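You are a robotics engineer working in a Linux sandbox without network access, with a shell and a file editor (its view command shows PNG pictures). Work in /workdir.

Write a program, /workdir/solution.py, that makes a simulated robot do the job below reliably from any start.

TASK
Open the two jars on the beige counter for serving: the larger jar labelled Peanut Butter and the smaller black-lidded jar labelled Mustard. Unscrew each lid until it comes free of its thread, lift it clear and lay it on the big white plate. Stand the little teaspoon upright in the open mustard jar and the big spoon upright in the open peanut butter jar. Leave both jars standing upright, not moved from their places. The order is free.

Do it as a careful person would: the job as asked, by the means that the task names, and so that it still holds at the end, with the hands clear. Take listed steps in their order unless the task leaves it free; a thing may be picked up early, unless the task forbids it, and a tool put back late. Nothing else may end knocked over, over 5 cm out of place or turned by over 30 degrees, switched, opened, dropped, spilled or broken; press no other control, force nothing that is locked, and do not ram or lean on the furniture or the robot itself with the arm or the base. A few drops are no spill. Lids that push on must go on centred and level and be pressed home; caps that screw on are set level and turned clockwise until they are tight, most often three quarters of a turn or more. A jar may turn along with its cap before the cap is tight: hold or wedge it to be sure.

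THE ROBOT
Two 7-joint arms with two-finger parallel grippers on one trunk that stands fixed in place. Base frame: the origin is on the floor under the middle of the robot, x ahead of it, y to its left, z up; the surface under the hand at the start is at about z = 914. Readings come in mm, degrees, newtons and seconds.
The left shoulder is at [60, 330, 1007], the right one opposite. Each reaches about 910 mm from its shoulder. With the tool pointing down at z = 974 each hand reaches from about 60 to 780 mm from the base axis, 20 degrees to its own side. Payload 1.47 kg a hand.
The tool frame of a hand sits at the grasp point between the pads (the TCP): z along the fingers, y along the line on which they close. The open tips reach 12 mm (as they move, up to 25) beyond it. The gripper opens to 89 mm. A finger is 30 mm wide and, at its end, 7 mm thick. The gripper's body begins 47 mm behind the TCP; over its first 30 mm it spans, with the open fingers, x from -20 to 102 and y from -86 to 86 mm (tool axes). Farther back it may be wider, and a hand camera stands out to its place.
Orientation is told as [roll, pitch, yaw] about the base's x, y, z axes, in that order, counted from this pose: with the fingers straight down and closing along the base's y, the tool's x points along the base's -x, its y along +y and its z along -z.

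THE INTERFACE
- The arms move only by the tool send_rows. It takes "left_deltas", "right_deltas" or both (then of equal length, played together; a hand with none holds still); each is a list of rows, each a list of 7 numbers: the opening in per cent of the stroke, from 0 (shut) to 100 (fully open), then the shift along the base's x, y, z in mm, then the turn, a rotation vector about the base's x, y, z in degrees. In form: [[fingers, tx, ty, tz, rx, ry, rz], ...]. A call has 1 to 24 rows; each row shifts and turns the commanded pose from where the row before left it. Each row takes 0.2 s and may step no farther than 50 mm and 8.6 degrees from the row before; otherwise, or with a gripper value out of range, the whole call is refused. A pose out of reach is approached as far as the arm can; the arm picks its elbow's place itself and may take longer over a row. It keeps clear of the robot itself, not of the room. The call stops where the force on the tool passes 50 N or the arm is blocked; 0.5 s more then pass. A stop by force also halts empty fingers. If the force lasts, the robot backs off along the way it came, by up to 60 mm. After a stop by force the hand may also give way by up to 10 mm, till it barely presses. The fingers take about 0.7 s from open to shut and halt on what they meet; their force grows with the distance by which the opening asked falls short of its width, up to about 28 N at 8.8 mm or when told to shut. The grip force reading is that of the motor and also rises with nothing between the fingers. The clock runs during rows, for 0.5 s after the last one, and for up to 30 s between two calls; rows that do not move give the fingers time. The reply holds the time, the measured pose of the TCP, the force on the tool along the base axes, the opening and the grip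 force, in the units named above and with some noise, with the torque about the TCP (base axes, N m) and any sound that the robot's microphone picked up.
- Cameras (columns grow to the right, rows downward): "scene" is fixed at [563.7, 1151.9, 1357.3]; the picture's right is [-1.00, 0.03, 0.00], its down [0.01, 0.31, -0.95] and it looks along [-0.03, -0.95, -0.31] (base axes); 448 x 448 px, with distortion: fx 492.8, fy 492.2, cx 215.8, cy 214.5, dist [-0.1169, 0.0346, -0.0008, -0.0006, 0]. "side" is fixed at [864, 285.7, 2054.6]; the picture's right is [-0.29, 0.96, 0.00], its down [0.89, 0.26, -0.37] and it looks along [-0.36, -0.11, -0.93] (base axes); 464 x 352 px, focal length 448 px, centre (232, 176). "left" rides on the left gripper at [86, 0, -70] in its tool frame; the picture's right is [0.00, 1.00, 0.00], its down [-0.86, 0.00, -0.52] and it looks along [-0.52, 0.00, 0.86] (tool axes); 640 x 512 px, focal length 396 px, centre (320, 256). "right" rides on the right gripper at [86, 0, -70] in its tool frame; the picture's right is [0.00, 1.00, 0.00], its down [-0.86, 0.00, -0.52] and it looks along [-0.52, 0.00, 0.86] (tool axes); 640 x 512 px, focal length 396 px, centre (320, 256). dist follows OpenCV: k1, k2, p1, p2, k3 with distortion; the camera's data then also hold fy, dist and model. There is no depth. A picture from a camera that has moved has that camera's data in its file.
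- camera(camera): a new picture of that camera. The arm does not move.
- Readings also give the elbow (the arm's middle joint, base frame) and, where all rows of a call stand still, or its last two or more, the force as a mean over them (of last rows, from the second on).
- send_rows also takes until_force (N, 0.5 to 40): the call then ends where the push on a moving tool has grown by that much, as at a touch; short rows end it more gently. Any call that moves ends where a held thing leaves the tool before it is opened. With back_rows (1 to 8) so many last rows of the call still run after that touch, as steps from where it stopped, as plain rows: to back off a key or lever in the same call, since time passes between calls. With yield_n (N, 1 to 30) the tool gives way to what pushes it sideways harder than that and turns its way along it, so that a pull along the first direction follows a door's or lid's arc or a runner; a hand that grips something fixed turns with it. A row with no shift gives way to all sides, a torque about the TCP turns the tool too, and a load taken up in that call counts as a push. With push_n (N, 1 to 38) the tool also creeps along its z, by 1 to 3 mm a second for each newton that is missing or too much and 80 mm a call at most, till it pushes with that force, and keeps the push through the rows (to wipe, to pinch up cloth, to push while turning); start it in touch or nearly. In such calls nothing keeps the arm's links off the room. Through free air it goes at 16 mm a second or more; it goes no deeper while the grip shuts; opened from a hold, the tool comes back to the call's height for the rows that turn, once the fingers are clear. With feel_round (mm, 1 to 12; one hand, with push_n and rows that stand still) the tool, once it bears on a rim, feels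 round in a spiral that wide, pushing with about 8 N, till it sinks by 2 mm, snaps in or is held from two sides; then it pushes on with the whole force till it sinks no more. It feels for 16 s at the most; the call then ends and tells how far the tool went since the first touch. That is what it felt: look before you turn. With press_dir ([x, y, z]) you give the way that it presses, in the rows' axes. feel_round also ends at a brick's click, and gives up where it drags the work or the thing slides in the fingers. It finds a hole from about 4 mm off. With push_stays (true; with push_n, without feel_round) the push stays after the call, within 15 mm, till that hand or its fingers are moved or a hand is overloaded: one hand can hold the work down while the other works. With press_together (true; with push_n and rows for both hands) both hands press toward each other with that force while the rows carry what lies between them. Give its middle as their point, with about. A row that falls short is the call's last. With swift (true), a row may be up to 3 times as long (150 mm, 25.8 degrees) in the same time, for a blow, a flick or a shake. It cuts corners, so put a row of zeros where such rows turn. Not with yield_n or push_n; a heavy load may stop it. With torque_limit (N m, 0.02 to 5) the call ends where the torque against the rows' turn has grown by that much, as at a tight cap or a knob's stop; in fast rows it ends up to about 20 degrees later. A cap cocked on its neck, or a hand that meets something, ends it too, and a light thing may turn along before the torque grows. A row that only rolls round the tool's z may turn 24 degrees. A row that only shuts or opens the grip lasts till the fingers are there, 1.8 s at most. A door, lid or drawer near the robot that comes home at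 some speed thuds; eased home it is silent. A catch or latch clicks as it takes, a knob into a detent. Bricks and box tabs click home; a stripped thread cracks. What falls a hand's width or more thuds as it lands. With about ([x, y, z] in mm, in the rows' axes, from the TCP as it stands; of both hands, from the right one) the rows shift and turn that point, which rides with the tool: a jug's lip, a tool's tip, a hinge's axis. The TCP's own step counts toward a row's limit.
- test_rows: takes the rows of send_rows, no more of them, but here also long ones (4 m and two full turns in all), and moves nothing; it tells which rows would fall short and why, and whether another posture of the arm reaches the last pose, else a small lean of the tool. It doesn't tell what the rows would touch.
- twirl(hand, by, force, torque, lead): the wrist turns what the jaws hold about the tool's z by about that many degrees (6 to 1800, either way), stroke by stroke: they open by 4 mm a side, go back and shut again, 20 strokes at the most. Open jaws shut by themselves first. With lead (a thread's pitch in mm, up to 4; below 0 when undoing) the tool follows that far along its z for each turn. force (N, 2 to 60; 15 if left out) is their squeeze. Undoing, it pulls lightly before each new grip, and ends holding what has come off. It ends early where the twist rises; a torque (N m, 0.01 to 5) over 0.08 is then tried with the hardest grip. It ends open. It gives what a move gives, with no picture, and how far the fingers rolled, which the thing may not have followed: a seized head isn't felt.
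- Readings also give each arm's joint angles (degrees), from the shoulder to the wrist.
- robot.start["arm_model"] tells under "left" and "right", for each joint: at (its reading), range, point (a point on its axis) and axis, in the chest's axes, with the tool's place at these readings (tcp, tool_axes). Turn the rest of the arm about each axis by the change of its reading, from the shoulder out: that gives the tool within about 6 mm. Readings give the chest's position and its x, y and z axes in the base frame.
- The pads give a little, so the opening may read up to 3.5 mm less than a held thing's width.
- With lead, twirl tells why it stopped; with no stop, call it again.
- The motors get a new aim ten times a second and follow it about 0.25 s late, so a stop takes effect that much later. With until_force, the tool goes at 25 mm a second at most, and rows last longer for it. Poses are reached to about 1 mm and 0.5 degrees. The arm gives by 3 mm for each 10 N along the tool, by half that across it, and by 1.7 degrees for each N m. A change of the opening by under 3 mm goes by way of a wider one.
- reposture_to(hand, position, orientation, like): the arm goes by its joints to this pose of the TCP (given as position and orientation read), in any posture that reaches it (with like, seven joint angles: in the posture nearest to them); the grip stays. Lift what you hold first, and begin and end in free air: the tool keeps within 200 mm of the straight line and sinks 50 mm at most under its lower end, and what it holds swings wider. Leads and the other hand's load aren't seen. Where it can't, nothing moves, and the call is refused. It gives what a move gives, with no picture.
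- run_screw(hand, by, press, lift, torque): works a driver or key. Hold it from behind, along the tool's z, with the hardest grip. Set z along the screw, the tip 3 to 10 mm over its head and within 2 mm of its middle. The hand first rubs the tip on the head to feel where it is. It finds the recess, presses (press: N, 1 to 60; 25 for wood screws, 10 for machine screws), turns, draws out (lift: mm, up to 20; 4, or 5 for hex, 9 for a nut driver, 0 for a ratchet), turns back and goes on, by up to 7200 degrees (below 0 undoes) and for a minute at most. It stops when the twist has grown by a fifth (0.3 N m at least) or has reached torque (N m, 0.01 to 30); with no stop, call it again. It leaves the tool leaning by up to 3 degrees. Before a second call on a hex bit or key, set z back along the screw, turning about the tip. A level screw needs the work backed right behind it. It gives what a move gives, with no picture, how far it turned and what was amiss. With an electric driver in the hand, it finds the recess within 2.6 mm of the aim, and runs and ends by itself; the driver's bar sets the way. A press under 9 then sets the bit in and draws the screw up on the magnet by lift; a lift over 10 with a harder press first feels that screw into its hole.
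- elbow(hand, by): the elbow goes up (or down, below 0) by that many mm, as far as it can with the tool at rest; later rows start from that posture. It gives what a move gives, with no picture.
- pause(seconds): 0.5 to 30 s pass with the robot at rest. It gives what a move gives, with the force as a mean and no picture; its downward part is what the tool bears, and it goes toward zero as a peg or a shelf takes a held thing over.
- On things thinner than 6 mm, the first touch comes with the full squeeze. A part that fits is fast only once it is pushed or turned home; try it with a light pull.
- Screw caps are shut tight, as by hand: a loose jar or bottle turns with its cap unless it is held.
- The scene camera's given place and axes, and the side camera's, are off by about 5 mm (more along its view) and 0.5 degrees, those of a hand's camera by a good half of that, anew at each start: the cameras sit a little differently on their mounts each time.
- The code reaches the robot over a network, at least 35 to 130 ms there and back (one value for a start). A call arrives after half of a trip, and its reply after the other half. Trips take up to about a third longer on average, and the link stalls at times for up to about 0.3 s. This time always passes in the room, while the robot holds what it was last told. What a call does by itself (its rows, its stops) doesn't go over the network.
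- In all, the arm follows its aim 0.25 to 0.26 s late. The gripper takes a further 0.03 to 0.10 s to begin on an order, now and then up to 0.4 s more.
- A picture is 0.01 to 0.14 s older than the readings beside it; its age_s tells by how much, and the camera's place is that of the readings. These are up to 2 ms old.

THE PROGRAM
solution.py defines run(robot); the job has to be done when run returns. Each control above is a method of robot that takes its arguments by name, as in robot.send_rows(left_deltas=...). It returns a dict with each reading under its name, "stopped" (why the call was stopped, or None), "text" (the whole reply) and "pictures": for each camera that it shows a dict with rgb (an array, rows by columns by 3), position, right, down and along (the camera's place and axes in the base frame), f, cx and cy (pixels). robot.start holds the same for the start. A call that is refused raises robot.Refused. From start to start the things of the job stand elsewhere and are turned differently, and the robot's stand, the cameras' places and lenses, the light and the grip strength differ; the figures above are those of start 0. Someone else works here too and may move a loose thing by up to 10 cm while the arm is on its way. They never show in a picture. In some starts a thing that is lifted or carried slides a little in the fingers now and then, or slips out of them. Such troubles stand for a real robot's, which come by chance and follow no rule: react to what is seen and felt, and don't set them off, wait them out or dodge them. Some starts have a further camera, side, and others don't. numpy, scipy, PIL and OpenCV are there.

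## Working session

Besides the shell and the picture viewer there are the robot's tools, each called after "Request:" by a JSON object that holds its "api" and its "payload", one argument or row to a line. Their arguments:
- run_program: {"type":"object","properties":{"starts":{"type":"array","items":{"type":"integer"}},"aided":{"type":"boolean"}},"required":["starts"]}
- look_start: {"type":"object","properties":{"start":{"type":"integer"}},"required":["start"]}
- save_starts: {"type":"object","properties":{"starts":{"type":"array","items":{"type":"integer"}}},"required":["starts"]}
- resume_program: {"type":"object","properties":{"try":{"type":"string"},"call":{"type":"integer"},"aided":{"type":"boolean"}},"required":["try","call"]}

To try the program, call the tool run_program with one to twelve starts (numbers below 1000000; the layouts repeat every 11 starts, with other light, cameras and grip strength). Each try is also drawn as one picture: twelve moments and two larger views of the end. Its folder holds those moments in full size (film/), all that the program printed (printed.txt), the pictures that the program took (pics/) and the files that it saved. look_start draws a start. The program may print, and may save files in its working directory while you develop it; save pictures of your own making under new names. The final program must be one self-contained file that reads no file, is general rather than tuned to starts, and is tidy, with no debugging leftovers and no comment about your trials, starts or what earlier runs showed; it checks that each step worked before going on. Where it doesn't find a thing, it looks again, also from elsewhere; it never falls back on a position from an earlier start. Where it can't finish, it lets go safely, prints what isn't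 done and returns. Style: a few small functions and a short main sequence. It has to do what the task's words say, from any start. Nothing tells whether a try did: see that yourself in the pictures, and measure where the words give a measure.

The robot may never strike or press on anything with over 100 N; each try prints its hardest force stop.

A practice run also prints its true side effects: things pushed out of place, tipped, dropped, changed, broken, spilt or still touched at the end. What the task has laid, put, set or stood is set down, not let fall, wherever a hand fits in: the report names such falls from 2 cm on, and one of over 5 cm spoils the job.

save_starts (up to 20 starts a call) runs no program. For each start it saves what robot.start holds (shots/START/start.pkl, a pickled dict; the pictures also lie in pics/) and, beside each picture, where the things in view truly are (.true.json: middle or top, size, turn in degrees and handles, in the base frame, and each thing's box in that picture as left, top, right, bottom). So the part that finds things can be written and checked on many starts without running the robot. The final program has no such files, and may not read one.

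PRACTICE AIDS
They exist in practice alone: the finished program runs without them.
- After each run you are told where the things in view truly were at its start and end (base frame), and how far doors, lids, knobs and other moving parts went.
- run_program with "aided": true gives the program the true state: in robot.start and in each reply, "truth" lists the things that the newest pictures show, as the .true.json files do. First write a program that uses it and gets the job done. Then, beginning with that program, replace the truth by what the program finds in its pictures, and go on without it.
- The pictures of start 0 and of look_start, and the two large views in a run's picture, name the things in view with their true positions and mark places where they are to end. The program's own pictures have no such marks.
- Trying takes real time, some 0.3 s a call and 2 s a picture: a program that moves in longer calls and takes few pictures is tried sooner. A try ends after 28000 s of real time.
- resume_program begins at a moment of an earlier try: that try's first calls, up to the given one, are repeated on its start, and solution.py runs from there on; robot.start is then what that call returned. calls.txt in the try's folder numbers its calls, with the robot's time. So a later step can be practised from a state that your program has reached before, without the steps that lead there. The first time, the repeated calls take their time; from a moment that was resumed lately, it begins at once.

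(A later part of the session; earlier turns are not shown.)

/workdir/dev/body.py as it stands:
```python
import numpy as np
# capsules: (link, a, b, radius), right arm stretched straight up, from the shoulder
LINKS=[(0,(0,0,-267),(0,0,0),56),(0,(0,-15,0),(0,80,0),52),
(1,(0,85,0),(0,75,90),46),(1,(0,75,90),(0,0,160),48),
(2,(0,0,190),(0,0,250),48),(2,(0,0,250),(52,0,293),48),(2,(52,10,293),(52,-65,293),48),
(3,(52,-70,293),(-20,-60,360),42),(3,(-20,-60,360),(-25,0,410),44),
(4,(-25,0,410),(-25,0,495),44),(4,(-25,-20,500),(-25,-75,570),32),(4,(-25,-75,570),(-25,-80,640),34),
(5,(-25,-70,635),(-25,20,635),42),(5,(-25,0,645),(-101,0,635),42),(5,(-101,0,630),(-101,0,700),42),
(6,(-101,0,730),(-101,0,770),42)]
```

```bash
cd /workdir; cat dev/kin.py dev/lib0.py dev/lay.py dev/mont.py dev/ov.py; python dev/lay.py | head -150
```

```text
import numpy as np, math
from scipy.spatial.transform import Rotation as Rot
R0=np.diag([-1.,1.,-1.])
def skew(a): return np.array([[0,-a[2],a[1]],[a[2],0,-a[0]],[-a[1],a[0],0.]])
class Kin:
    def __init__(s,start,h):
        m=start['arm_model'][h]
        c=np.array(start['chest position']); 
        s.at=np.array(m['at']); s.rng=np.array(m['range'])
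        s.pt=np.array(m['point'])+c; s.ax=np.array(m['axis']); s.ax/=np.linalg.norm(s.ax,axis=1)[:,None]
        s.tcp=np.array(m['tcp'])+c; s.R=Rot.from_matrix(np.array(m['tool_axes']).T).as_matrix()
        s.K=[skew(a) for a in s.ax]
    def frames(s,q):
        q=np.atleast_2d(q); d=np.radians(q-s.at); n=len(q)
        R=np.tile(np.eye(3),(n,1,1)); t=np.zeros((n,3)); out=[]
        for i in range(7):
            K=s.K[i]; E=np.eye(3)+np.sin(d[:,i])[:,None,None]*K+(1-np.cos(d[:,i]))[:,None,None]*(K@K)
            t=t+np.einsum('nij,nj->ni',R,s.pt[i]-E@s.pt[i]); R=R@E; out.append((R,t))
        return out
    def fk(s,q):
        F=s.frames(q); R,t=F[-1]
        return R@s.tcp+t, R@s.R, F
    def jac(s,q):
        p,R,F=s.fk(q)
        A=np.stack([F[i][0]@s.ax[i] for i in range(7)],2); P=np.stack([F[i][0]@s.pt[i]+F[i][1] for i in range(7)],2)
        return p,R,np.concatenate([np.cross(A,p[:,:,None]-P,axis=1)/1000,A],1)
    def ik(s,q,p,R,it=60,w=1.0):
        q=np.array(np.atleast_2d(q),float)
        for _ in range(it):
            a,B,J=s.jac(q)
            e=np.concatenate([(p-a)/1000,Rot.from_matrix(R@B.transpose(0,2,1)).as_rotvec()],1)
            dq=np.einsum('nji,nj->ni',J,np.linalg.solve(J@J.transpose(0,2,1)+1e-4*np.eye(6),e[:,:,None])[:,:,0])
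            dq=np.degrees(dq); dq*=np.minimum(1,20/np.maximum(1e-9,np.abs(dq).max(1)))[:,None]
            q=np.clip(q+dq,s.rng[:,0],s.rng[:,1])
        a,B,_=s.fk(q)
        err=np.linalg.norm(p-a,axis=1)+200*np.linalg.norm(Rot.from_matrix(R@B.transpose(0,2,1)).as_rotvec(),axis=1)
        return q,err
    def joints(s,q):
        F=s.frames(q); return np.stack([F[i][0]@s.pt[i]+F[i][1] for i in range(7)],1)
def tool(az,pitch):
    """fingers point toward azimuth az, pitch below the level; camera on the upper side"""
    a,p=math.radians(az),math.radians(pitch)
    z=np.array([math.cos(a)*math.cos(p),math.sin(a)*math.cos(p),-math.sin(p)])
    x=np.array([math.cos(a)*math.sin(p),math.sin(a)*math.sin(p),math.cos(p)])
    return np.stack([x,np.cross(z,x),z],1)
def rpy(R): return Rot.from_matrix(R@R0.T).as_euler('xyz',degrees=True)
import time, math
import numpy as np
from scipy.spatial.transform import Rotation as Rot
R0=np.diag([-1.,1.,-1.])
class Bot:
    def __init__(s,robot):
        s.r=robot; s.st=robot.start
        s.grip={h:(100. if s.st[h+'_finger_force']<3 and s.st[h+'_finger_gap']>85 else 0.) for h in('left','right')}
    def pos(s,h): return np.array(s.st[h+'_position'],float)
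    def rot(s,h): return Rot.from_euler('xyz',s.st[h+'_orientation'],degrees=True).as_matrix()@R0
    def call(s,name,**k):
        t=time.time()
        o=getattr(s.r,name)(**k)
        if 'left_position' in o: s.st=o
        s.dt=time.time()-t
        return o
    def show(s,h,tag=''):
        d=s.st
        print(tag,'t',d['time'],h,d[h+'_position'],d[h+'_orientation'],'F',d[h+'_wrist_force'],'M',d[h+'_moment'],'gap',d[h+'_finger_gap'],d[h+'_finger_force'],'q',d[h+'_joint angles'],'stop',d['stopped'],'dt %.1f'%s.dt,flush=True)
    def rows(s,h,rows,**k):
        rows=[[float(x) for x in r] for r in rows]
        s.grip[h]=rows[-1][0]
        return s.call('send_rows',**{h+'_deltas':rows},**k)
    def move(s,h,p,R=None,g=None,step=40,astep=8,**k):
        g=s.grip[h] if g is None else g
        d=np.array(p,float)-s.pos(h)
        w=np.zeros(3) if R is None else Rot.from_matrix(R@s.rot(h).T).as_rotvec(degrees=True)
        n=max(1,math.ceil(np.linalg.norm(d)/step),math.ceil(np.linalg.norm(w)/astep))
        rows=[[g,*(d/n),*(w/n)]]*n
        for i in range(0,n,24):
            o=s.rows(h,rows[i:i+24],**k)
            if o['stopped']: break
        return o
    def truth(s,names=None,tag=''):
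        for t in s.st.get('truth',[]):
            if names is None or any(n in t['name'] for n in names): print('   T',tag,{k:v for k,v in t.items() if k not in('box',)})
def down(yaw): return Rot.from_euler('z',yaw,degrees=True).as_matrix()@R0
def settle(b,h,p,R):
    b.move(h,p,R); b.rows(h,[[b.grip[h]]+[0]*6]*2); b.move(h,p,R)
def repost(b,K,h,p,R,n=200):
    k=K[h]; rng=np.random.default_rng(0); q0=np.array(b.st[h+'_joint angles'])
    q,e=k.ik(np.vstack([q0,rng.uniform(k.rng[:,0],k.rng[:,1],(n,7))]),np.array(p,float),R); q=q[e<1]
    J=k.joints(q); c=-J[:,3,2]-J[:,4,2]+0.2*np.abs(q-q0)[:,:5].sum(1)+0.3*np.abs(q[:,[0,2]]).sum(1)+3*np.maximum(0,np.abs(q)[:,[0,2,4,6]]-150).sum(1)
    q=q[np.argmin(c)]; print('like',q.round())
    b.call('reposture_to',hand=h,position=[float(x) for x in p],orientation=rpy(R).tolist(),like=q.tolist()); b.show(h,'rep')
def U(az): return np.array([np.cos(np.radians(az)),np.sin(np.radians(az)),0])
def T(b,n): return [(t['name'][:3],t['centre'],t['yaw'],t['tilt'],t['foot_top_z']) for t in b.st['truth'] if t['name'].startswith(n)]
ST0={'arm_model': {'left': {'at': [54.41, -23.51, -9.83, 79.68, -4.68, 123.44, -137.21], 'range': [[-175.0, 175.0], [-116.0, 118.0], [-175.0, 175.0], [-3.0, 181.0], [-175.0, 175.0], [-95.0, 178.0], [-175.0, 175.0]], 'point': [[60.0, 330.0, 0.0], [60.0, 330.0, 0.0], [-8.0, 425.1, 268.7], [26.9, 391.7, 289.3], [209.7, 231.1, 542.5], [209.7, 231.1, 542.5], [265.4, 179.5, 445.5]], 'axis': [[0.0, 0.0, -1.0], [0.8132, 0.582, 0.0], [0.2322, -0.3244, -0.917], [0.7101, 0.7008, -0.0681], [-0.6123, 0.5669, -0.5511], [0.6794, 0.7338, 0.0], [0.0, 0.0, 1.0]], 'slides': [False, False, False, False, False, False, False], 'tcp': [265.4, 179.5, 295.7], 'tool_axes': [[-1.0, 0.0001, 0.0], [0.0001, 1.0, 0.0], [0.0, 0.0, -1.0]]}, 'right':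 {'at': [38.86, -13.7, 4.27, 82.51, 1.14, 111.08, -136.49], 'range': [[-175.0, 175.0], [-116.0, 118.0], [-175.0, 175.0], [-3.0, 181.0], [-175.0, 175.0], [-95.0, 178.0], [-175.0, 175.0]], 'point': [[60.0, -330.0, 0.0], [60.0, -330.0, 0.0], [6.0, -373.5, 284.7], [43.1, -338.6, 297.1], [253.9, -137.2, 492.9], [253.9, -137.2, 492.9], [309.1, -84.9, 396.0]], 'axis': [[0.0, 0.0, 1.0], [-0.6274, 0.7787, 0.0], [-0.1844, -0.1486, 0.9716], [-0.682, 0.7312, -0.0176], [0.6777, 0.6408, 0.3607], [-0.6873, 0.7264, 0.001], [0.0001, 0.0015, -1.0]], 'slides': [False, False, False, False, False, False, False], 'tcp': [309.2, -84.6, 246.2], 'tool_axes': [[-1.0, 0.0016, -0.0001], [0.0016, 1.0, 0.0015], [0.0001, 0.0015, -1.0]]}}, 'chest position': [-0.1, 0.0, 1007.0]}
def goq(b,K,h,q):
    p,R,_=K[h].fk(np.array(q,float))
    try:
        b.call('reposture_to',hand=h,position=p[0].tolist(),orientation=rpy(R[0]).tolist(),like=[float(x) for x in q])
    except Exception as e: print('refused',np.round(q),e,'from',b.st[h+'_joint angles'],b.pos(h),p)
def go(b,K,h,p,R,n=2):
    k=K[h]; rng=np.random.default_rng(0); q0=np.array(b.st[h+'_joint angles'])
    q,e=k.ik(np.vstack([q0,rng.uniform(k.rng[:,0],k.rng[:,1],(200,7))]),np.array(p,float),R); q=q[e<1]
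    c=0.3*np.abs(q-q0).sum(1)-k.joints(q)[:,3,2]-k.joints(q)[:,4,2]+0.3*np.abs(q[:,[0,2]]).sum(1)+3*np.maximum(0,np.abs(q)[:,[0,2,4,6]]-160).sum(1); q=q[np.argmin(c)]
    for f in np.arange(1,n+1)/n: goq(b,K,h,q0+(q-q0)*f)
import pickle, json, glob, sys, numpy as np, cv2
for s in range(20):
    d=pickle.load(open(f'shots/{s}/start.pkl','rb'))
    th={}
    for f in glob.glob(f'shots/{s}/pics/*.true.json'):
        for t in json.load(open(f))['things']:
            th[(t['name'],tuple(t['centre']))]=t
    print('start',s,list(d['pictures']),d['left_position'],d['right_position'],d['chest position'], d['left_orientation'], d['right_orientation'])
    for k in sorted(th):
        t=th[k]; print('   ',t['name'],t['centre'],t['size'],t['yaw'],t['foot_top_z'],t.get('handles'))
import sys,cv2,numpy as np,os
out=sys.argv[1]; cols=int(sys.argv[2]); h=int(sys.argv[3]); fs=sys.argv[4:]
ims=[]
for f in fs:
    im=cv2.imread(f); im=cv2.resize(im,(int(im.shape[1]*h/im.shape[0]),h),interpolation=cv2.INTER_CUBIC if h>im.shape[0] else cv2.INTER_AREA)
    cv2.putText(im,os.path.basename(f)[:-4] if len(set(os.path.dirname(x) for x in fs))==1 else f.split('/')[1]+' '+os.path.basename(f)[:-4],(3,14),0,.5,(0,255,0),1); ims.append(im)
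rows=[np.hstack(ims[i:i+cols]) for i in range(0,len(ims),cols)]
w=max(r.shape[1] for r in rows)
cv2.imwrite(out,np.vstack([np.pad(r,((0,0),(0,w-r.shape[1]),(0,0))) for r in rows]))
import pickle,sys,glob,cv2; sys.path.insert(0,'dev')
from kin import *
from body import *
st=pickle.load(open('shots/0/start.pkl','rb')); K={h:Kin(st,h) for h in('left','right')}
def spheres(h,q):
    k=K[h]; F0=k.frames(np.zeros(7)); F=k.frames(np.array(q,float)); out=[]
    for l,a,b,r in LINKS:
        for f in np.linspace(0,1,2+int(np.linalg.norm(np.subtract(a,b))/15)):
            p=(np.array(a)*(1-f)+np.array(b)*f)*[1,1 if h=='right' else -1,1]+k.pt[0]
            p=F0[l][0][0].T@(p-F0[l][1][0]); out.append([*(F[l][0][0]@p+F[l][1][0]),r])
    return np.array(out)
def proj(c,P):
    d=P-c['position']; z=d@c['along']; x=d@c['right']/z; y=d@c['down']/z
    if 'dist' in c:
        r=np.minimum(x*x+y*y,1); s=1+c['dist'][0]*r+c['dist'][1]*r*r; x=x*s; y=y*s
    return c['cx']+c['f']*x,c['cy']+c['f']*y,z
def draw(c,qs,skip=None):
    im=c['rgb'][...,::-1].copy(); s=600/im.shape[0]; im=cv2.resize(im,None,fx=s,fy=s,interpolation=cv2.INTER_CUBIC)
    for h in qs:
        if h==skip: continue
        S=spheres(h,qs[h]); m=np.zeros(im.shape[:2],np.uint8)
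        for sp in S:
            d=sp[:3]-c['position']; d/=np.linalg.norm(d); e1=np.cross(d,[0.1,0.2,1]); e1/=np.linalg.norm(e1); e2=np.cross(d,e1)
            a=np.linspace(0,6.28,24)[:,None]; u,v,z=proj(c,sp[:3]+sp[3]*(np.cos(a)*e1+np.sin(a)*e2))
            if z.min()>30: cv2.fillPoly(m,[(np.stack([u+.5,v+.5],1)*s).astype(np.int32)],255)
        cv2.drawContours(im,cv2.findContours(m,cv2.RETR_LIST,cv2.CHAIN_APPROX_NONE)[0],-1,(0,255,0) if h=='right' else (255,0,255),1)
    return im
if __name__=='__main__':
    log=pickle.load(open(glob.glob('runs/007*/armviews.pkl')[0] if glob.glob('runs/007*/armviews.pkl') else 'armviews.pkl','rb'))
    ims=[draw(p,q,c) for c,p,q in log]
    ims=[ims[i] for i in(0,1,5,3,8,9)]
    rows=[np.hstack(ims[i:i+3]) for i in range(0,len(ims),3)]; w=max(r.shape[1] for r in rows)
    cv2.imwrite('dev/a.png',np.vstack([np.pad(r,((0,0),(0,w-r.shape[1]),(0,0))) for r in rows]))
start 0 ['scene', 'right', 'left', 'side'] [265.5, 179.7, 1302.5] [309.2, -84.6, 1253.1] [-0.1, 0.0, 1007.0] [0.0, 0.0, 0.0] [0.1, 0.0, -0.1]
    dinner plate [736.0, 91.0, 926.0] [270.0, 266.0, 25.0] 0.0 [914.0, 939.0] None
    lid [407.0, -148.0, 997.0] [51.0, 51.0, 13.0] 129.0 [990.0, 1003.0] None
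    lid [521.0, 149.0, 1017.0] [74.0, 73.0, 20.0] -130.0 [1007.0, 1027.0] None
    mustard jar [407.0, -148.0, 957.0] [60.0, 60.0, 86.0] 129.0 [914.0, 1000.0] None
    peanut butter jar [521.0, 149.0, 969.0] [78.0, 78.0, 110.0] -130.0 [914.0, 1024.0] None
    spoon [629.0, 481.0, 923.0] [189.0, 39.0, 18.0] 67.0 [914.0, 932.0] [[619.0, 457.0, 922.0]]
    teaspoon [487.0, -46.0, 921.0] [140.0, 29.0, 14.0] 21.0 [914.0, 928.0] [[469.0, -53.0, 921.0]]
start 1 ['scene', 'right', 'left', 'side'] [254.9, 549.7, 1301.8] [359.7, -154.0, 1242.5] [-0.0, 0.0, 1007.0] [0.0, 0.0, 0.0] [0.0, 0.0, 0.0]
    dinner plate [689.0, 30.0, 926.0] [270.0, 266.0, 25.0] -110.0 [914.0, 939.0] None
    lid [423.0, -221.0, 997.0] [51.0, 51.0, 13.0] 6.0 [990.0, 1003.0] None
    mustard jar [423.0, -221.0, 957.0] [60.0, 60.0, 86.0] 7.0 [914.0, 1000.0] None
    peanut butter jar [651.0, 298.0, 969.0] [78.0, 78.0, 110.0] 156.0 [914.0, 1024.0] None
    spoon [801.0, 497.0, 923.0] [189.0, 39.0, 18.0] -90.0 [914.0, 932.0] [[801.0, 523.0, 922.0]]
    teaspoon [565.0, -275.0, 921.0] [140.0, 29.0, 14.0] 46.0 [914.0, 928.0] [[552.0, -289.0, 921.0]]
start 2 ['scene', 'right', 'left', 'side'] [317.1, -45.2, 1215.0] [234.2, -313.9, 1313.2] [0.1, -0.1, 1007.2] [0.0, 0.0, 0.0] [0.0, 0.0, 0.0]
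    dinner plate [751.0, 63.0, 926.0] [270.0, 266.0, 25.0] 77.0 [914.0, 939.0] None
    lid [351.0, -162.0, 1017.0] [74.0, 73.0, 20.0] 34.0 [1007.0, 1027.0] None
    lid [392.0, -295.0, 997.0] [51.0, 51.0, 13.0] 21.0 [990.0, 1003.0] None
    mustard jar [392.0, -295.0, 957.0] [60.0, 60.0, 86.0] 21.0 [914.0, 1000.0] None
    peanut butter jar [351.0, -162.0, 969.0] [78.0, 78.0, 110.0] 34.0 [914.0, 1024.0] None
    spoon [536.0, 195.0, 923.0] [189.0, 39.0, 18.0] 104.0 [914.0, 932.0] [[542.0, 169.0, 922.0]]
    teaspoon [630.0, -485.0, 921.0] [140.0, 29.0, 14.0] 171.0 [914.0, 928.0] [[649.0, -488.0, 921.0]]
start 3 ['scene', 'right', 'left', 'side'] [281.4, 153.1, 1308.7] [385.2, -70.0, 1214.8] [0.1, -0.0, 1006.9] [0.1, -0.1, 0.0] [0.0, 0.0, 0.0]
    dinner plate [797.0, 179.0, 926.0] [270.0, 266.0, 25.0] 81.0 [914.0, 939.0] None
    lid [547.0, 302.0, 1017.0] [74.0, 73.0, 20.0] -29.0 [1007.0, 1027.0] None
    lid [642.0, -176.0, 997.0] [51.0, 51.0, 13.0] -12.0 [990.0, 1003.0] None
    mustard jar [642.0, -176.0, 957.0] [60.0, 60.0, 86.0] -12.0 [914.0, 1000.0] None
    peanut butter jar [547.0, 302.0, 969.0] [78.0, 78.0, 110.0] -29.0 [914.0, 1024.0] None
    spoon [517.0, 549.0, 923.0] [189.0, 39.0, 18.0] 10.0 [914.0, 932.0] [[491.0, 544.0, 922.0]]
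    teaspoon [419.0, -318.0, 921.0] [140.0, 29.0, 14.0] 35.0 [914.0, 928.0] [[403.0, -329.0, 921.0]]
start 4 ['scene', 'right', 'left', 'side'] [270.1, 283.0, 1270.2] [320.4, -0.7, 1215.1] [0.1, 0.1, 1006.8] [0.0, 0.0, 0.0] [0.0, 0.0, 0.0]
    dinner plate [879.0, 240.0, 926.0] [270.0, 266.0, 25.0] 161.0 [914.0, 939.0] None
    lid [533.0, 101.0, 997.0] [51.0, 51.0, 13.0] -16.0 [990.0, 1003.0] None
    lid [564.0, 266.0, 1017.0] [74.0, 73.0, 20.0] -27.0 [1007.0, 1027.0] None
    mustard jar [533.0, 101.0, 957.0] [60.0, 60.0, 86.0] -16.0 [914.0, 1000.0] None
    peanut butter jar [564.0, 266.0, 969.0] [78.0, 78.0, 110.0] -27.0 [914.0, 1024.0] None
    spoon [521.0, 456.0, 923.0] [189.0, 39.0, 18.0] -90.0 [914.0, 932.0] [[521.0, 482.0, 922.0]]
    teaspoon [573.0, -97.0, 921.0] [140.0, 29.0, 14.0] 12.0 [914.0, 928.0] [[554.0, -101.0, 921.0]]
start 5 ['scene', 'right', 'left', 'side'] [305.3, 96.4, 1266.4] [293.4, -128.5, 1276.5] [0.0, -0.1, 1007.1] [0.0, 0.0, 0.0] [0.0, 0.0, 0.0]
    dinner plate [629.0, 58.0, 926.0] [270.0, 266.0, 25.0] 178.0 [914.0, 939.0] None
    lid [455.0, -295.0, 997.0] [51.0, 51.0, 13.0] -136.0 [990.0, 1003.0] None
    lid [531.0, 279.0, 1017.0] [74.0, 73.0, 20.0] 26.0 [1007.0, 1027.0] None
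    mustard jar [455.0, -295.0, 957.0] [60.0, 60.0, 86.0] -136.0 [914.0, 1000.0] None
    peanut butter jar [531.0, 279.0, 969.0] [78.0, 78.0, 110.0] 26.0 [914.0, 1024.0] None
    spoon [772.0, 266.0, 923.0] [189.0, 39.0, 18.0] -168.0 [914.0, 932.0] [[798.0, 271.0, 922.0]]
    teaspoon [618.0, -211.0, 921.0] [140.0, 29.0, 14.0] 37.0 [914.0, 928.0] [[603.0, -223.0, 921.0]]
start 6 ['scene', 'right', 'left', 'side'] [344.2, 186.5, 1252.3] [355.0, -164.5, 1214.9] [0.1, -0.0, 1006.8] [0.0, -0.1, 0.0] [0.0, 0.0, 0.0]
    dinner plate [728.0, 90.0, 926.0] [270.0, 266.0, 25.0] 173.0 [914.0, 939.0] None
    lid [452.0, -124.0, 997.0] [51.0, 51.0, 13.0] -133.0 [990.0, 1003.0] None
    lid [511.0, 193.0, 1017.0] [74.0, 73.0, 20.0] -5.0 [1007.0, 1027.0] None
    mustard jar [452.0, -124.0, 957.0] [60.0, 60.0, 86.0] -133.0 [914.0, 1000.0] None
    peanut butter jar [511.0, 193.0, 969.0] [78.0, 78.0, 110.0] -5.0 [914.0, 1024.0] None
    spoon [555.0, 311.0, 923.0] [189.0, 39.0, 18.0] -18.0 [914.0, 932.0] [[530.0, 319.0, 922.0]]
    teaspoon [708.0, -306.0, 921.0] [140.0, 29.0, 14.0] 76.0 [914.0, 928.0] [[703.0, -325.0, 921.0]]
start 7 ['scene', 'right', 'left', 'side'] [284.1, 147.7, 1315.8] [296.6, -121.1, 1283.7] [-0.0, -0.2, 1007.1] [0.0, 0.0, 0.0] [0.0, 0.0, 0.0]
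    dinner plate [759.0, 125.0, 926.0] [270.0, 266.0, 25.0] 85.0 [914.0, 939.0] None
    lid [385.0, -58.0, 997.0] [51.0, 51.0, 13.0] 2.0 [990.0, 1003.0] None
    lid [399.0, 120.0, 1017.0] [74.0, 73.0, 20.0] 19.0 [1007.0, 1027.0] None
    mustard jar [385.0, -58.0, 957.0] [60.0, 60.0, 86.0] 2.0 [914.0, 1000.0] None
    peanut butter jar [399.0, 120.0, 969.0] [78.0, 78.0, 110.0] 19.0 [914.0, 1024.0] None
    spoon [788.0, 434.0, 923.0] [189.0, 39.0, 18.0] 14.0 [914.0, 932.0] [[762.0, 427.0, 922.0]]
    teaspoon [572.0, -247.0, 921.0] [140.0, 29.0, 14.0] -25.0 [914.0, 928.0] [[554.0, -239.0, 921.0]]
start 8 ['scene', 'right', 'left', 'side'] [460.2, 49.5, 1241.3] [321.0, -224.9, 1214.7] [-0.1, -0.1, 1007.0] [0.0, 0.0, 0.0] [0.0, 0.0, 0.0]
    dinner plate [681.0, 91.0, 926.0] [270.0, 266.0, 25.0] 8.0 [914.0, 939.0] None
    lid [473.0, -172.0, 997.0] [51.0, 51.0, 13.0] -168.0 [990.0, 1003.0] None
    lid [601.0, -205.0, 1017.0] [74.0, 73.0, 20.0] -135.0 [1007.0, 1027.0] None
    mustard jar [473.0, -172.0, 957.0] [60.0, 60.0, 86.0] -168.0 [914.0, 1000.0] None
    peanut butter jar [601.0, -205.0, 969.0] [78.0, 78.0, 110.0] -135.0 [914.0, 1024.0] None
    spoon [611.0, 340.0, 923.0] [189.0, 39.0, 18.0] -25.0 [914.0, 932.0] [[587.0, 351.0, 922.0]]
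    teaspoon [446.0, -499.0, 921.0] [140.0, 29.0, 14.0] 150.0 [914.0, 928.0] [[463.0, -509.0, 921.0]]
start 9 ['scene', 'right', 'left', 'side'] [384.5, 73.9, 1215.0] [309.8, -239.4, 1287.3] [-0.2, -0.0, 1007.1] [0.0, 0.0, 0.0] [0.0, 0.0, 0.0]
    dinner plate [822.0, 30.0, 926.0] [270.0, 266.0, 25.0] -90.0 [914.0, 939.0] None
    lid [377.0, 4.0, 1017.0] [74.0, 73.0, 20.0] 139.0 [1007.0, 1027.0] None
    lid [585.0, -318.0, 997.0] [51.0, 51.0, 13.0] 150.0 [990.0, 1003.0] None
    mustard jar [585.0, -318.0, 957.0] [60.0, 60.0, 86.0] 150.0 [914.0, 1000.0] None
    peanut butter jar [377.0, 4.0, 969.0] [78.0, 78.0, 110.0] 139.0 [914.0, 1024.0] None
    spoon [522.0, 292.0, 923.0] [189.0, 39.0, 18.0] -129.0 [914.0, 932.0] [[539.0, 312.0, 922.0]]
    teaspoon [685.0, -426.0, 921.0] [140.0, 29.0, 14.0] 16.0 [914.0, 928.0] [[666.0, -432.0, 921.0]]
start 10 ['scene', 'right', 'left', 'side'] [300.2, 112.5, 1274.1] [361.8, -149.3, 1259.7] [0.1, -0.0, 1007.0] [0.0, 0.0, 0.0] [0.0, 0.0, 0.0]
    dinner plate [807.0, -20.0, 926.0] [270.0, 266.0, 25.0] -90.0 [914.0, 939.0] None
    lid [367.0, -151.0, 997.0] [51.0, 51.0, 13.0] -129.0 [990.0, 1003.0] None
    lid [486.0, 204.0, 1017.0] [74.0, 73.0, 20.0] -17.0 [1007.0, 1027.0] None
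    mustard jar [367.0, -151.0, 957.0] [60.0, 60.0, 86.0] -129.0 [914.0, 1000.0] None
    peanut butter jar [486.0, 204.0, 969.0] [78.0, 78.0, 110.0] -17.0 [914.0, 1024.0] None
    spoon [640.0, 327.0, 923.0] [189.0, 39.0, 18.0] 54.0 [914.0, 932.0] [[625.0, 306.0, 922.0]]
    teaspoon [732.0, -381.0, 921.0] [140.0, 29.0, 14.0] 168.0 [914.0, 928.0] [[751.0, -385.0, 921.0]]
start 11 ['scene', 'right', 'left', 'side'] [346.1, 183.2, 1215.1] [314.4, -62.7, 1272.7] [-0.1, 0.1, 1006.9] [0.1, 0.0, 0.0] [0.0, 0.0, 0.0]
    dinner plate [736.0, 91.0, 926.0] [270.0, 266.0, 25.0] 0.0 [914.0, 939.0] None
    lid [407.0, -148.0, 997.0] [51.0, 51.0, 13.0] 129.0 [990.0, 1003.0] None
    lid [521.0, 149.0, 1017.0] [74.0, 73.0, 20.0] -130.0 [1007.0, 1027.0] None
    mustard jar [407.0, -148.0, 957.0] [60.0, 60.0, 86.0] 129.0 [914.0, 1000.0] None
    peanut butter jar [521.0, 149.0, 969.0] [78.0, 78.0, 110.0] -130.0 [914.0, 1024.0] None
    spoon [629.0, 481.0, 923.0] [189.0, 39.0, 18.0] 67.0 [914.0, 932.0] [[619.0, 457.0, 922.0]]
    teaspoon [487.0, -46.0, 921.0] [140.0, 29.0, 14.0] 21.0 [914.0, 928.0] [[469.0, -53.0, 921.0]]
start 12 ['scene', 'right', 'left', 'side'] [324.2, 219.2, 1239.1] [297.0, -119.9, 1278.7] [0.0, 0.1, 1007.1] [0.0, 0.0, 0.0] [0.0, 0.1, 0.0]
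    dinner plate [689.0, 30.0, 926.0] [270.0, 266.0, 25.0] -110.0 [914.0, 939.0] None
    lid [423.0, -221.0, 997.0] [51.0, 51.0, 13.0] 6.0 [990.0, 1003.0] None
    lid [651.0, 298.0, 1017.0] [74.0, 73.0, 20.0] 156.0 [1007.0, 1027.0] None
    mustard jar [423.0, -221.0, 957.0] [60.0, 60.0, 86.0] 7.0 [914.0, 1000.0] None
    peanut butter jar [651.0, 298.0, 969.0] [78.0, 78.0, 110.0] 156.0 [914.0, 1024.0] None
    spoon [801.0, 497.0, 923.0] [189.0, 39.0, 18.0] -90.0 [914.0, 932.0] [[801.0, 523.0, 922.0]]
    teaspoon [565.0, -275.0, 921.0] [140.0, 29.0, 14.0] 46.0 [914.0, 928.0] [[552.0, -289.0, 921.0]]
start 13 ['scene', 'right', 'left', 'side'] [318.1, -37.7, 1214.9] [228.9, -223.8, 1337.8] [-0.1, 0.0, 1006.9] [0.0, 0.0, 0.0] [0.0, 0.0, 0.0]
    dinner plate [751.0, 63.0, 926.0] [270.0, 266.0, 25.0] 77.0 [914.0, 939.0] None
    lid [351.0, -162.0, 1017.0] [74.0, 73.0, 20.0] 34.0 [1007.0, 1027.0] None
    lid [392.0, -295.0, 997.0] [51.0, 51.0, 13.0] 21.0 [990.0, 1003.0] None
    mustard jar [392.0, -295.0, 957.0] [60.0, 60.0, 86.0] 21.0 [914.0, 1000.0] None
    peanut butter jar [351.0, -162.0, 969.0] [78.0, 78.0, 110.0] 34.0 [914.0, 1024.0] None
    spoon [536.0, 195.0, 923.0] [189.0, 39.0, 18.0] 104.0 [914.0, 932.0] [[542.0, 169.0, 922.0]]
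    teaspoon [630.0, -485.0, 921.0] [140.0, 29.0, 14.0] 171.0 [914.0, 928.0] [[649.0, -488.0, 921.0]]
start 14 ['scene', 'right', 'left', 'side'] [349.6, 176.5, 1265.0] [371.0, -124.9, 1215.0] [-0.0, -0.1, 1006.9] [0.0, 0.0, 0.0] [0.0, 0.0, 0.0]
    dinner plate [797.0, 179.0, 926.0] [270.0, 266.0, 25.0] 81.0 [914.0, 939.0] None
    lid [547.0, 302.0, 1017.0] [74.0, 73.0, 20.0] -29.0 [1007.0, 1027.0] None
    lid [642.0, -176.0, 997.0] [51.0, 51.0, 13.0] -12.0 [990.0, 1003.0] None
    mustard jar [642.0, -176.0, 957.0] [60.0, 60.0, 86.0] -12.0 [914.0, 1000.0] None
    peanut butter jar [547.0, 302.0, 969.0] [78.0, 78.0, 110.0] -29.0 [914.0, 1024.0] None
    spoon [517.0, 549.0, 923.0] [189.0, 39.0, 18.0] 10.0 [914.0, 932.0] [[491.0, 544.0, 922.0]]
    teaspoon [419.0, -318.0, 921.0] [140.0, 29.0, 14.0] 35.0 [914.0, 928.0] [[403.0, -329.0, 921.0]]
start 15 ['scene', 'right', 'left', 'side'] [363.3, 286.9, 1243.7] [320.5, 0.4, 1215.0] [-0.0, -0.0, 1007.1] [0.0, 0.0, 0.0] [0.0, 0.0, 0.0]
    dinner plate [879.0, 240.0, 926.0] [270.0, 266.0, 25.0] 161.0 [914.0, 939.0] None
    lid [533.0, 101.0, 997.0] [51.0, 51.0, 13.0] -16.0 [990.0, 1003.0] None
    lid [564.0, 266.0, 1017.0] [74.0, 73.0, 20.0] -27.0 [1007.0, 1027.0] None
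    mustard jar [533.0, 101.0, 957.0] [60.0, 60.0, 86.0] -16.0 [914.0, 1000.0] None
    peanut butter jar [564.0, 266.0, 969.0] [78.0, 78.0, 110.0] -27.0 [914.0, 1024.0] None
    spoon [521.0, 456.0, 923.0] [189.0, 39.0, 18.0] -90.0 [914.0, 932.0] [[521.0, 482.0, 922.0]]
    teaspoon [573.0, -97.0, 921.0] [140.0, 29.0, 14.0] 12.0 [914.0, 928.0] [[554.0, -101.0, 921.0]]
start 16 ['scene', 'right', 'left', 'side'] [283.8, 149.2, 1290.3] [294.5, -125.9, 1292.3] [0.1, -0.0, 1006.8] [0.0, 0.0, 0.0] [0.0, 0.0, 0.0]
    dinner plate [629.0, 58.0, 926.0] [270.0, 266.0, 25.0] 178.0 [914.0, 939.0] None
    lid [455.0, -295.0, 997.0] [51.0, 51.0, 13.0] -136.0 [990.0, 1003.0] None
    lid [531.0, 279.0, 1017.0] [74.0, 73.0, 20.0] 26.0 [1007.0, 1027.0] None
    mustard jar [455.0, -295.0, 957.0] [60.0, 60.0, 86.0] -136.0 [914.0, 1000.0] None
    peanut butter jar [531.0, 279.0, 969.0] [78.0, 78.0, 110.0] 26.0 [914.0, 1024.0] None
    spoon [772.0, 266.0, 923.0] [189.0, 39.0, 18.0] -168.0 [914.0, 932.0] [[798.0, 271.0, 922.0]]
    teaspoon [618.0, -211.0, 921.0] [140.0, 29.0, 14.0] 37.0 [914.0, 928.0] [[603.0, -223.0, 921.0]]
start 17 ['scene', 'right', 'left', 'side'] [334.2, 204.7, 1214.7] [354.1, -166.3, 1241.3] [-0.1, 0.1, 1007.0] [0.0, 0.0, 0.0] [0.0, -0.1, 0.0]
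    dinner plate [728.0, 90.0, 926.0] [270.0, 266.0, 25.0] 173.0 [914.0, 939.0] None
    lid [452.0, -124.0, 997.0] [51.0, 51.0, 13.0] -133.0 [990.0, 1003.0] None
    lid [511.0, 193.0, 1017.0] [74.0, 73.0, 20.0] -5.0 [1007.0, 1027.0] None
    mustard jar [452.0, -124.0, 957.0] [60.0, 60.0, 86.0] -133.0 [914.0, 1000.0] None
    peanut butter jar [511.0, 193.0, 969.0] [78.0, 78.0, 110.0] -5.0 [914.0, 1024.0] None
    spoon [555.0, 311.0, 923.0] [189.0, 39.0, 18.0] -18.0 [914.0, 932.0] [[530.0, 319.0, 922.0]]
    teaspoon [708.0, -306.0, 921.0] [140.0, 29.0, 14.0] 76.0 [914.0, 928.0] [[703.0, -325.0, 921.0]]
start 18 ['scene', 'right', 'left', 'side'] [352.8, 170.2, 1242.8] [364.2, -144.1, 1252.3] [-0.1, -0.1, 1007.0] [0.0, 0.0, 0.0] [0.0, 0.0, 0.0]
    dinner plate [759.0, 125.0, 926.0] [270.0, 266.0, 25.0] 85.0 [914.0, 939.0] None
    lid [385.0, -58.0, 997.0] [51.0, 51.0, 13.0] 2.0 [990.0, 1003.0] None
    lid [399.0, 120.0, 1017.0] [74.0, 73.0, 20.0] 19.0 [1007.0, 1027.0] None
    mustard jar [385.0, -58.0, 957.0] [60.0, 60.0, 86.0] 2.0 [914.0, 1000.0] None
    peanut butter jar [399.0, 120.0, 969.0] [78.0, 78.0, 110.0] 19.0 [914.0, 1024.0] None
    spoon [788.0, 434.0, 923.0] [189.0, 39.0, 18.0] 14.0 [914.0, 932.0] [[762.0, 427.0, 922.0]]
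```

View /workdir/start0/pics/000_side.png

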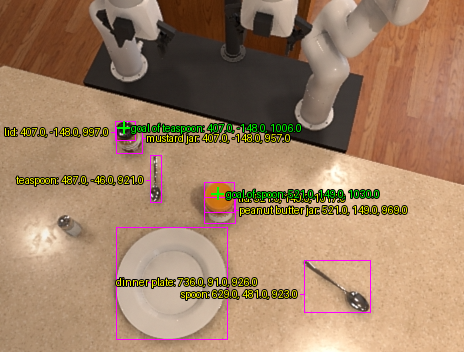

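```bash
cd /workdir; cat solution.py; ls runs/011_start0 runs/010_start0 runs/009_start0; for r in 008 009 010 011; do echo == $r; tail -5 runs/${r}_start0/calls.txt; done; cat shots/0/pics/000_left.true.json | head -60
```

```text
import numpy as np, math
from scipy.spatial.transform import Rotation as Rot
R0=np.diag([-1.,1.,-1.])
def skew(a): return np.array([[0,-a[2],a[1]],[a[2],0,-a[0]],[-a[1],a[0],0.]])
class Kin:
    def __init__(s,start,h):
        m=start['arm_model'][h]
        c=np.array(start['chest position']); 
        s.at=np.array(m['at']); s.rng=np.array(m['range'])
        s.pt=np.array(m['point'])+c; s.ax=np.array(m['axis']); s.ax/=np.linalg.norm(s.ax,axis=1)[:,None]
        s.tcp=np.array(m['tcp'])+c; s.R=Rot.from_matrix(np.array(m['tool_axes']).T).as_matrix()
        s.K=[skew(a) for a in s.ax]
    def frames(s,q):
        q=np.atleast_2d(q); d=np.radians(q-s.at); n=len(q)
        R=np.tile(np.eye(3),(n,1,1)); t=np.zeros((n,3)); out=[]
        for i in range(7):
            K=s.K[i]; E=np.eye(3)+np.sin(d[:,i])[:,None,None]*K+(1-np.cos(d[:,i]))[:,None,None]*(K@K)
            t=t+np.einsum('nij,nj->ni',R,s.pt[i]-E@s.pt[i]); R=R@E; out.append((R,t))
        return out
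    def fk(s,q):
        F=s.frames(q); R,t=F[-1]
        return R@s.tcp+t, R@s.R, F
    def jac(s,q):
        p,R,F=s.fk(q)
        A=np.stack([F[i][0]@s.ax[i] for i in range(7)],2); P=np.stack([F[i][0]@s.pt[i]+F[i][1] for i in range(7)],2)
        return p,R,np.concatenate([np.cross(A,p[:,:,None]-P,axis=1)/1000,A],1)
    def ik(s,q,p,R,it=60,w=1.0):
        q=np.array(np.atleast_2d(q),float)
        for _ in range(it):
            a,B,J=s.jac(q)
            e=np.concatenate([(p-a)/1000,Rot.from_matrix(R@B.transpose(0,2,1)).as_rotvec()],1)
            dq=np.einsum('nji,nj->ni',J,np.linalg.solve(J@J.transpose(0,2,1)+1e-4*np.eye(6),e[:,:,None])[:,:,0])
            dq=np.degrees(dq); dq*=np.minimum(1,20/np.maximum(1e-9,np.abs(dq).max(1)))[:,None]
            q=np.clip(q+dq,s.rng[:,0],s.rng[:,1])
        a,B,_=s.fk(q)
        err=np.linalg.norm(p-a,axis=1)+200*np.linalg.norm(Rot.from_matrix(R@B.transpose(0,2,1)).as_rotvec(),axis=1)
        return q,err
    def joints(s,q):
        F=s.frames(q); return np.stack([F[i][0]@s.pt[i]+F[i][1] for i in range(7)],1)
def tool(az,pitch):
    """fingers point toward azimuth az, pitch below the level; camera on the upper side"""
    a,p=math.radians(az),math.radians(pitch)
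    z=np.array([math.cos(a)*math.cos(p),math.sin(a)*math.cos(p),-math.sin(p)])
    x=np.array([math.cos(a)*math.sin(p),math.sin(a)*math.sin(p),math.cos(p)])
    return np.stack([x,np.cross(z,x),z],1)
def rpy(R): return Rot.from_matrix(R@R0.T).as_euler('xyz',degrees=True)
import time, math
import numpy as np
from scipy.spatial.transform import Rotation as Rot
R0=np.diag([-1.,1.,-1.])
class Bot:
    def __init__(s,robot):
        s.r=robot; s.st=robot.start
        s.grip={h:(100. if s.st[h+'_finger_force']<3 and s.st[h+'_finger_gap']>85 else 0.) for h in('left','right')}
    def pos(s,h): return np.array(s.st[h+'_position'],float)
    def rot(s,h): return Rot.from_euler('xyz',s.st[h+'_orientation'],degrees=True).as_matrix()@R0
    def call(s,name,**k):
        t=time.time()
        o=getattr(s.r,name)(**k)
        if 'left_position' in o: s.st=o
        s.dt=time.time()-t
        return o
    def show(s,h,tag=''):
        d=s.st
        print(tag,'t',d['time'],h,d[h+'_position'],d[h+'_orientation'],'F',d[h+'_wrist_force'],'M',d[h+'_moment'],'gap',d[h+'_finger_gap'],d[h+'_finger_force'],'q',d[h+'_joint angles'],'stop',d['stopped'],'dt %.1f'%s.dt,flush=True)
    def rows(s,h,rows,**k):
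        rows=[[float(x) for x in r] for r in rows]
        s.grip[h]=rows[-1][0]
        return s.call('send_rows',**{h+'_deltas':rows},**k)
    def move(s,h,p,R=None,g=None,step=40,astep=8,**k):
        g=s.grip[h] if g is None else g
        d=np.array(p,float)-s.pos(h)
        w=np.zeros(3) if R is None else Rot.from_matrix(R@s.rot(h).T).as_rotvec(degrees=True)
        n=max(1,math.ceil(np.linalg.norm(d)/step),math.ceil(np.linalg.norm(w)/astep))
        rows=[[g,*(d/n),*(w/n)]]*n
        for i in range(0,n,24):
            o=s.rows(h,rows[i:i+24],**k)
            if o['stopped']: break
        return o
    def truth(s,names=None,tag=''):
        for t in s.st.get('truth',[]):
            if names is None or any(n in t['name'] for n in names): print('   T',tag,{k:v for k,v in t.items() if k not in('box',)})
def down(yaw): return Rot.from_euler('z',yaw,degrees=True).as_matrix()@R0
def settle(b,h,p,R):
    b.move(h,p,R); b.rows(h,[[b.grip[h]]+[0]*6]*2); b.move(h,p,R)
def repost(b,K,h,p,R,n=200):
    k=K[h]; rng=np.random.default_rng(0); q0=np.array(b.st[h+'_joint angles'])
    q,e=k.ik(np.vstack([q0,rng.uniform(k.rng[:,0],k.rng[:,1],(n,7))]),np.array(p,float),R); q=q[e<1]
    J=k.joints(q); c=-J[:,3,2]-J[:,4,2]+0.2*np.abs(q-q0)[:,:5].sum(1)+0.3*np.abs(q[:,[0,2]]).sum(1)+3*np.maximum(0,np.abs(q)[:,[0,2,4,6]]-150).sum(1)
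    q=q[np.argmin(c)]; print('like',q.round())
    b.call('reposture_to',hand=h,position=[float(x) for x in p],orientation=rpy(R).tolist(),like=q.tolist()); b.show(h,'rep')
def U(az): return np.array([np.cos(np.radians(az)),np.sin(np.radians(az)),0])
def T(b,n): return [(t['name'][:3],t['centre'],t['yaw'],t['tilt'],t['foot_top_z']) for t in b.st['truth'] if t['name'].startswith(n)]
ST0={'arm_model': {'left': {'at': [54.41, -23.51, -9.83, 79.68, -4.68, 123.44, -137.21], 'range': [[-175.0, 175.0], [-116.0, 118.0], [-175.0, 175.0], [-3.0, 181.0], [-175.0, 175.0], [-95.0, 178.0], [-175.0, 175.0]], 'point': [[60.0, 330.0, 0.0], [60.0, 330.0, 0.0], [-8.0, 425.1, 268.7], [26.9, 391.7, 289.3], [209.7, 231.1, 542.5], [209.7, 231.1, 542.5], [265.4, 179.5, 445.5]], 'axis': [[0.0, 0.0, -1.0], [0.8132, 0.582, 0.0], [0.2322, -0.3244, -0.917], [0.7101, 0.7008, -0.0681], [-0.6123, 0.5669, -0.5511], [0.6794, 0.7338, 0.0], [0.0, 0.0, 1.0]], 'slides': [False, False, False, False, False, False, False], 'tcp': [265.4, 179.5, 295.7], 'tool_axes': [[-1.0, 0.0001, 0.0], [0.0001, 1.0, 0.0], [0.0, 0.0, -1.0]]}, 'right': {'at': [38.86, -13.7, 4.27, 82.51, 1.14, 111.08, -136.49], 'range': [[-175.0, 175.0], [-116.0, 118.0], [-175.0, 175.0], [-3.0, 181.0], [-175.0, 175.0], [-95.0, 178.0], [-175.0, 175.0]], 'point': [[60.0, -330.0, 0.0], [60.0, -330.0, 0.0], [6.0, -373.5, 284.7], [43.1, -338.6, 297.1], [253.9, -137.2, 492.9], [253.9, -137.2, 492.9], [309.1, -84.9, 396.0]], 'axis': [[0.0, 0.0, 1.0], [-0.6274, 0.7787, 0.0], [-0.1844, -0.1486, 0.9716], [-0.682, 0.7312, -0.0176], [0.6777, 0.6408, 0.3607], [-0.6873, 0.7264, 0.001], [0.0001, 0.0015, -1.0]], 'slides': [False, False, False, False, False, False, False], 'tcp': [309.2, -84.6, 246.2], 'tool_axes': [[-1.0, 0.0016, -0.0001], [0.0016, 1.0, 0.0015],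 [0.0001, 0.0015, -1.0]]}}, 'chest position': [-0.1, 0.0, 1007.0]}
def goq(b,K,h,q):
    p,R,_=K[h].fk(np.array(q,float))
    try:
        b.call('reposture_to',hand=h,position=p[0].tolist(),orientation=rpy(R[0]).tolist(),like=[float(x) for x in q])
    except Exception as e: print('refused',np.round(q),e,'from',b.st[h+'_joint angles'],b.pos(h),p)
def go(b,K,h,p,R,n=2):
    k=K[h]; rng=np.random.default_rng(0); q0=np.array(b.st[h+'_joint angles'])
    q,e=k.ik(np.vstack([q0,rng.uniform(k.rng[:,0],k.rng[:,1],(200,7))]),np.array(p,float),R); q=q[e<1]
    c=0.3*np.abs(q-q0).sum(1)-k.joints(q)[:,3,2]-k.joints(q)[:,4,2]+0.3*np.abs(q[:,[0,2]]).sum(1)+3*np.maximum(0,np.abs(q)[:,[0,2,4,6]]-160).sum(1); q=q[np.argmin(c)]
    for f in np.arange(1,n+1)/n: goq(b,K,h,q0+(q-q0)*f)
def run(robot):
    o=robot.pause(seconds=0.5)
    b=Bot(robot); b.st=o
    K={h:Kin(ST0,h) for h in('left','right')}
    L,R='left','right'
    go(b,K,L,[450,350,1200],tool(180,90),3)
    c=np.array([487,-46,914.]); u=U(21); t=15
    Rg=tool(201,90+t); corner=np.array([15,0,25.])
    p=c-45*u-Rg@corner
    go(b,K,R,p+[0,0,150],Rg,3); b.show(R)
    b.move(R,p+[0,0,15],Rg,g=30,step=25); settle(b,R,p+[0,0,6],Rg); b.call('camera',camera=R)
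    b.move(R,p+[0,0,-6],Rg,step=1,until_force=3); b.show(R,'touch %s'%p)
    b.rows(R,[[30,0,0,0.7,0,0,0]]); b.rows(R,[[0]+[0]*6]); b.show(R,'grip'); print(T(b,'tea'))
    b.move(R,b.pos(R)+[0,0,150],step=20); b.show(R,'up');  b.call('camera',camera=R); print(T(b,'tea'))
    tip=Rg.T@(c+70*u+[0,0,6]-p); print(tip)
    Ri=tool(80,t)
    top=np.array([407,-147,1000.])
    go(b,K,R,top+[0,0,30]-Ri@tip,Ri,3); settle(b,R,top+[0,0,15]-Ri@tip,Ri); b.show(R,'over'); b.call('camera',camera=R); print(T(b,'tea'))
    go(b,K,L,[520,0,1130],tool(230,10),3); b.call('camera',camera=L)
    for i in range(10):
        b.rows(R,[[0,0,0,-2,0,0,0]]*5,until_force=5); b.show(R,'in'); print(T(b,'tea'),T(b,'mus'))
        if b.st['stopped']: break
    b.call('camera',camera=R); b.call('camera',camera=L)
    b.rows(R,[[40]+[0]*6]); print(T(b,'tea'))
    b.move(R,b.pos(R)-60*Ri[:,2],step=10); print(T(b,'tea'))
    for i in range(3):
        b.call('pause',seconds=3); print(T(b,'tea'))
    b.call('camera',camera=R); b.call('camera',camera=L)
runs/009_start0:
calls.txt
film
film.png
pics
printed.txt
solution.py
views.pkl

runs/010_start0:
calls.txt
film
film.png
pics
printed.txt
solution.py
views.pkl

runs/011_start0:
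calls.txt
film
film.png
pics
printed.txt
solution.py
== 008
21 26.9 s reposture_to
22 27.0 s camera
23 28.6 s send_rows
24 28.7 s camera
25 31.4 s send_rows
== 009
41 57.0 s send_rows
42 58.3 s reposture_to
43 59.3 s reposture_to
44 60.4 s reposture_to
45 60.5 s camera
== 010
40 49.2 s reposture_to
41 50.2 s reposture_to
42 51.0 s reposture_to
43 51.9 s reposture_to
44 52.8 s reposture_to
== 011
129 151.0 s pause
130 154.6 s pause
131 158.1 s pause
132 158.2 s camera
133 158.3 s camera
{"time_s": 0.0, "things": [{"name": "peanut butter jar", "centre": [521.0, 149.0, 969.0], "size": [78.0, 78.0, 110.0], "yaw": -130.0, "tilt": 0, "foot_top_z": [914.0, 1024.0], "box": [266, 275, 327, 337]}, {"name": "dinner plate", "centre": [736.0, 91.0, 926.0], "size": [270.0, 266.0, 25.0], "yaw": 0.0, "tilt": 0, "foot_top_z": [914.0, 939.0], "box": [186, 348, 348, 455]}, {"name": "mustard jar", "centre": [407.0, -148.0, 957.0], "size": [60.0, 60.0, 86.0], "yaw": 129.0, "tilt": 0, "foot_top_z": [914.0, 1000.0], "box": [14, 205, 90, 269]}, {"name": "teaspoon", "centre": [487.0, -46.0, 921.0], "size": [140.0, 29.0, 14.0], "yaw": 21.0, "tilt": 0, "foot_top_z": [914.0, 928.0], "handles": [[469.0, -53.0, 921.0]], "box": [127, 236, 187, 317]}, {"name": "spoon", "centre": [629.0, 481.0, 923.0], "size": [189.0, 39.0, 18.0], "yaw": 67.0, "tilt": 0, "foot_top_z": [914.0, 932.0], "handles": [[619.0, 457.0, 922.0]], "box": [458, 331, 563, 376]}, {"name": "lid", "centre": [407.0, -148.0, 997.0], "size": [51.0, 51.0, 13.0], "yaw": 129.0, "tilt": 0, "foot_top_z": [990.0, 1003.0], "box": [1, 236, 54, 279]}, {"name": "lid", "centre": [521.0, 149.0, 1017.0], "size": [74.0, 73.0, 20.0], "yaw": -130.0, "tilt": 0, "foot_top_z": [1007.0, 1027.0], "box": [265, 318, 325, 372]}]}
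```

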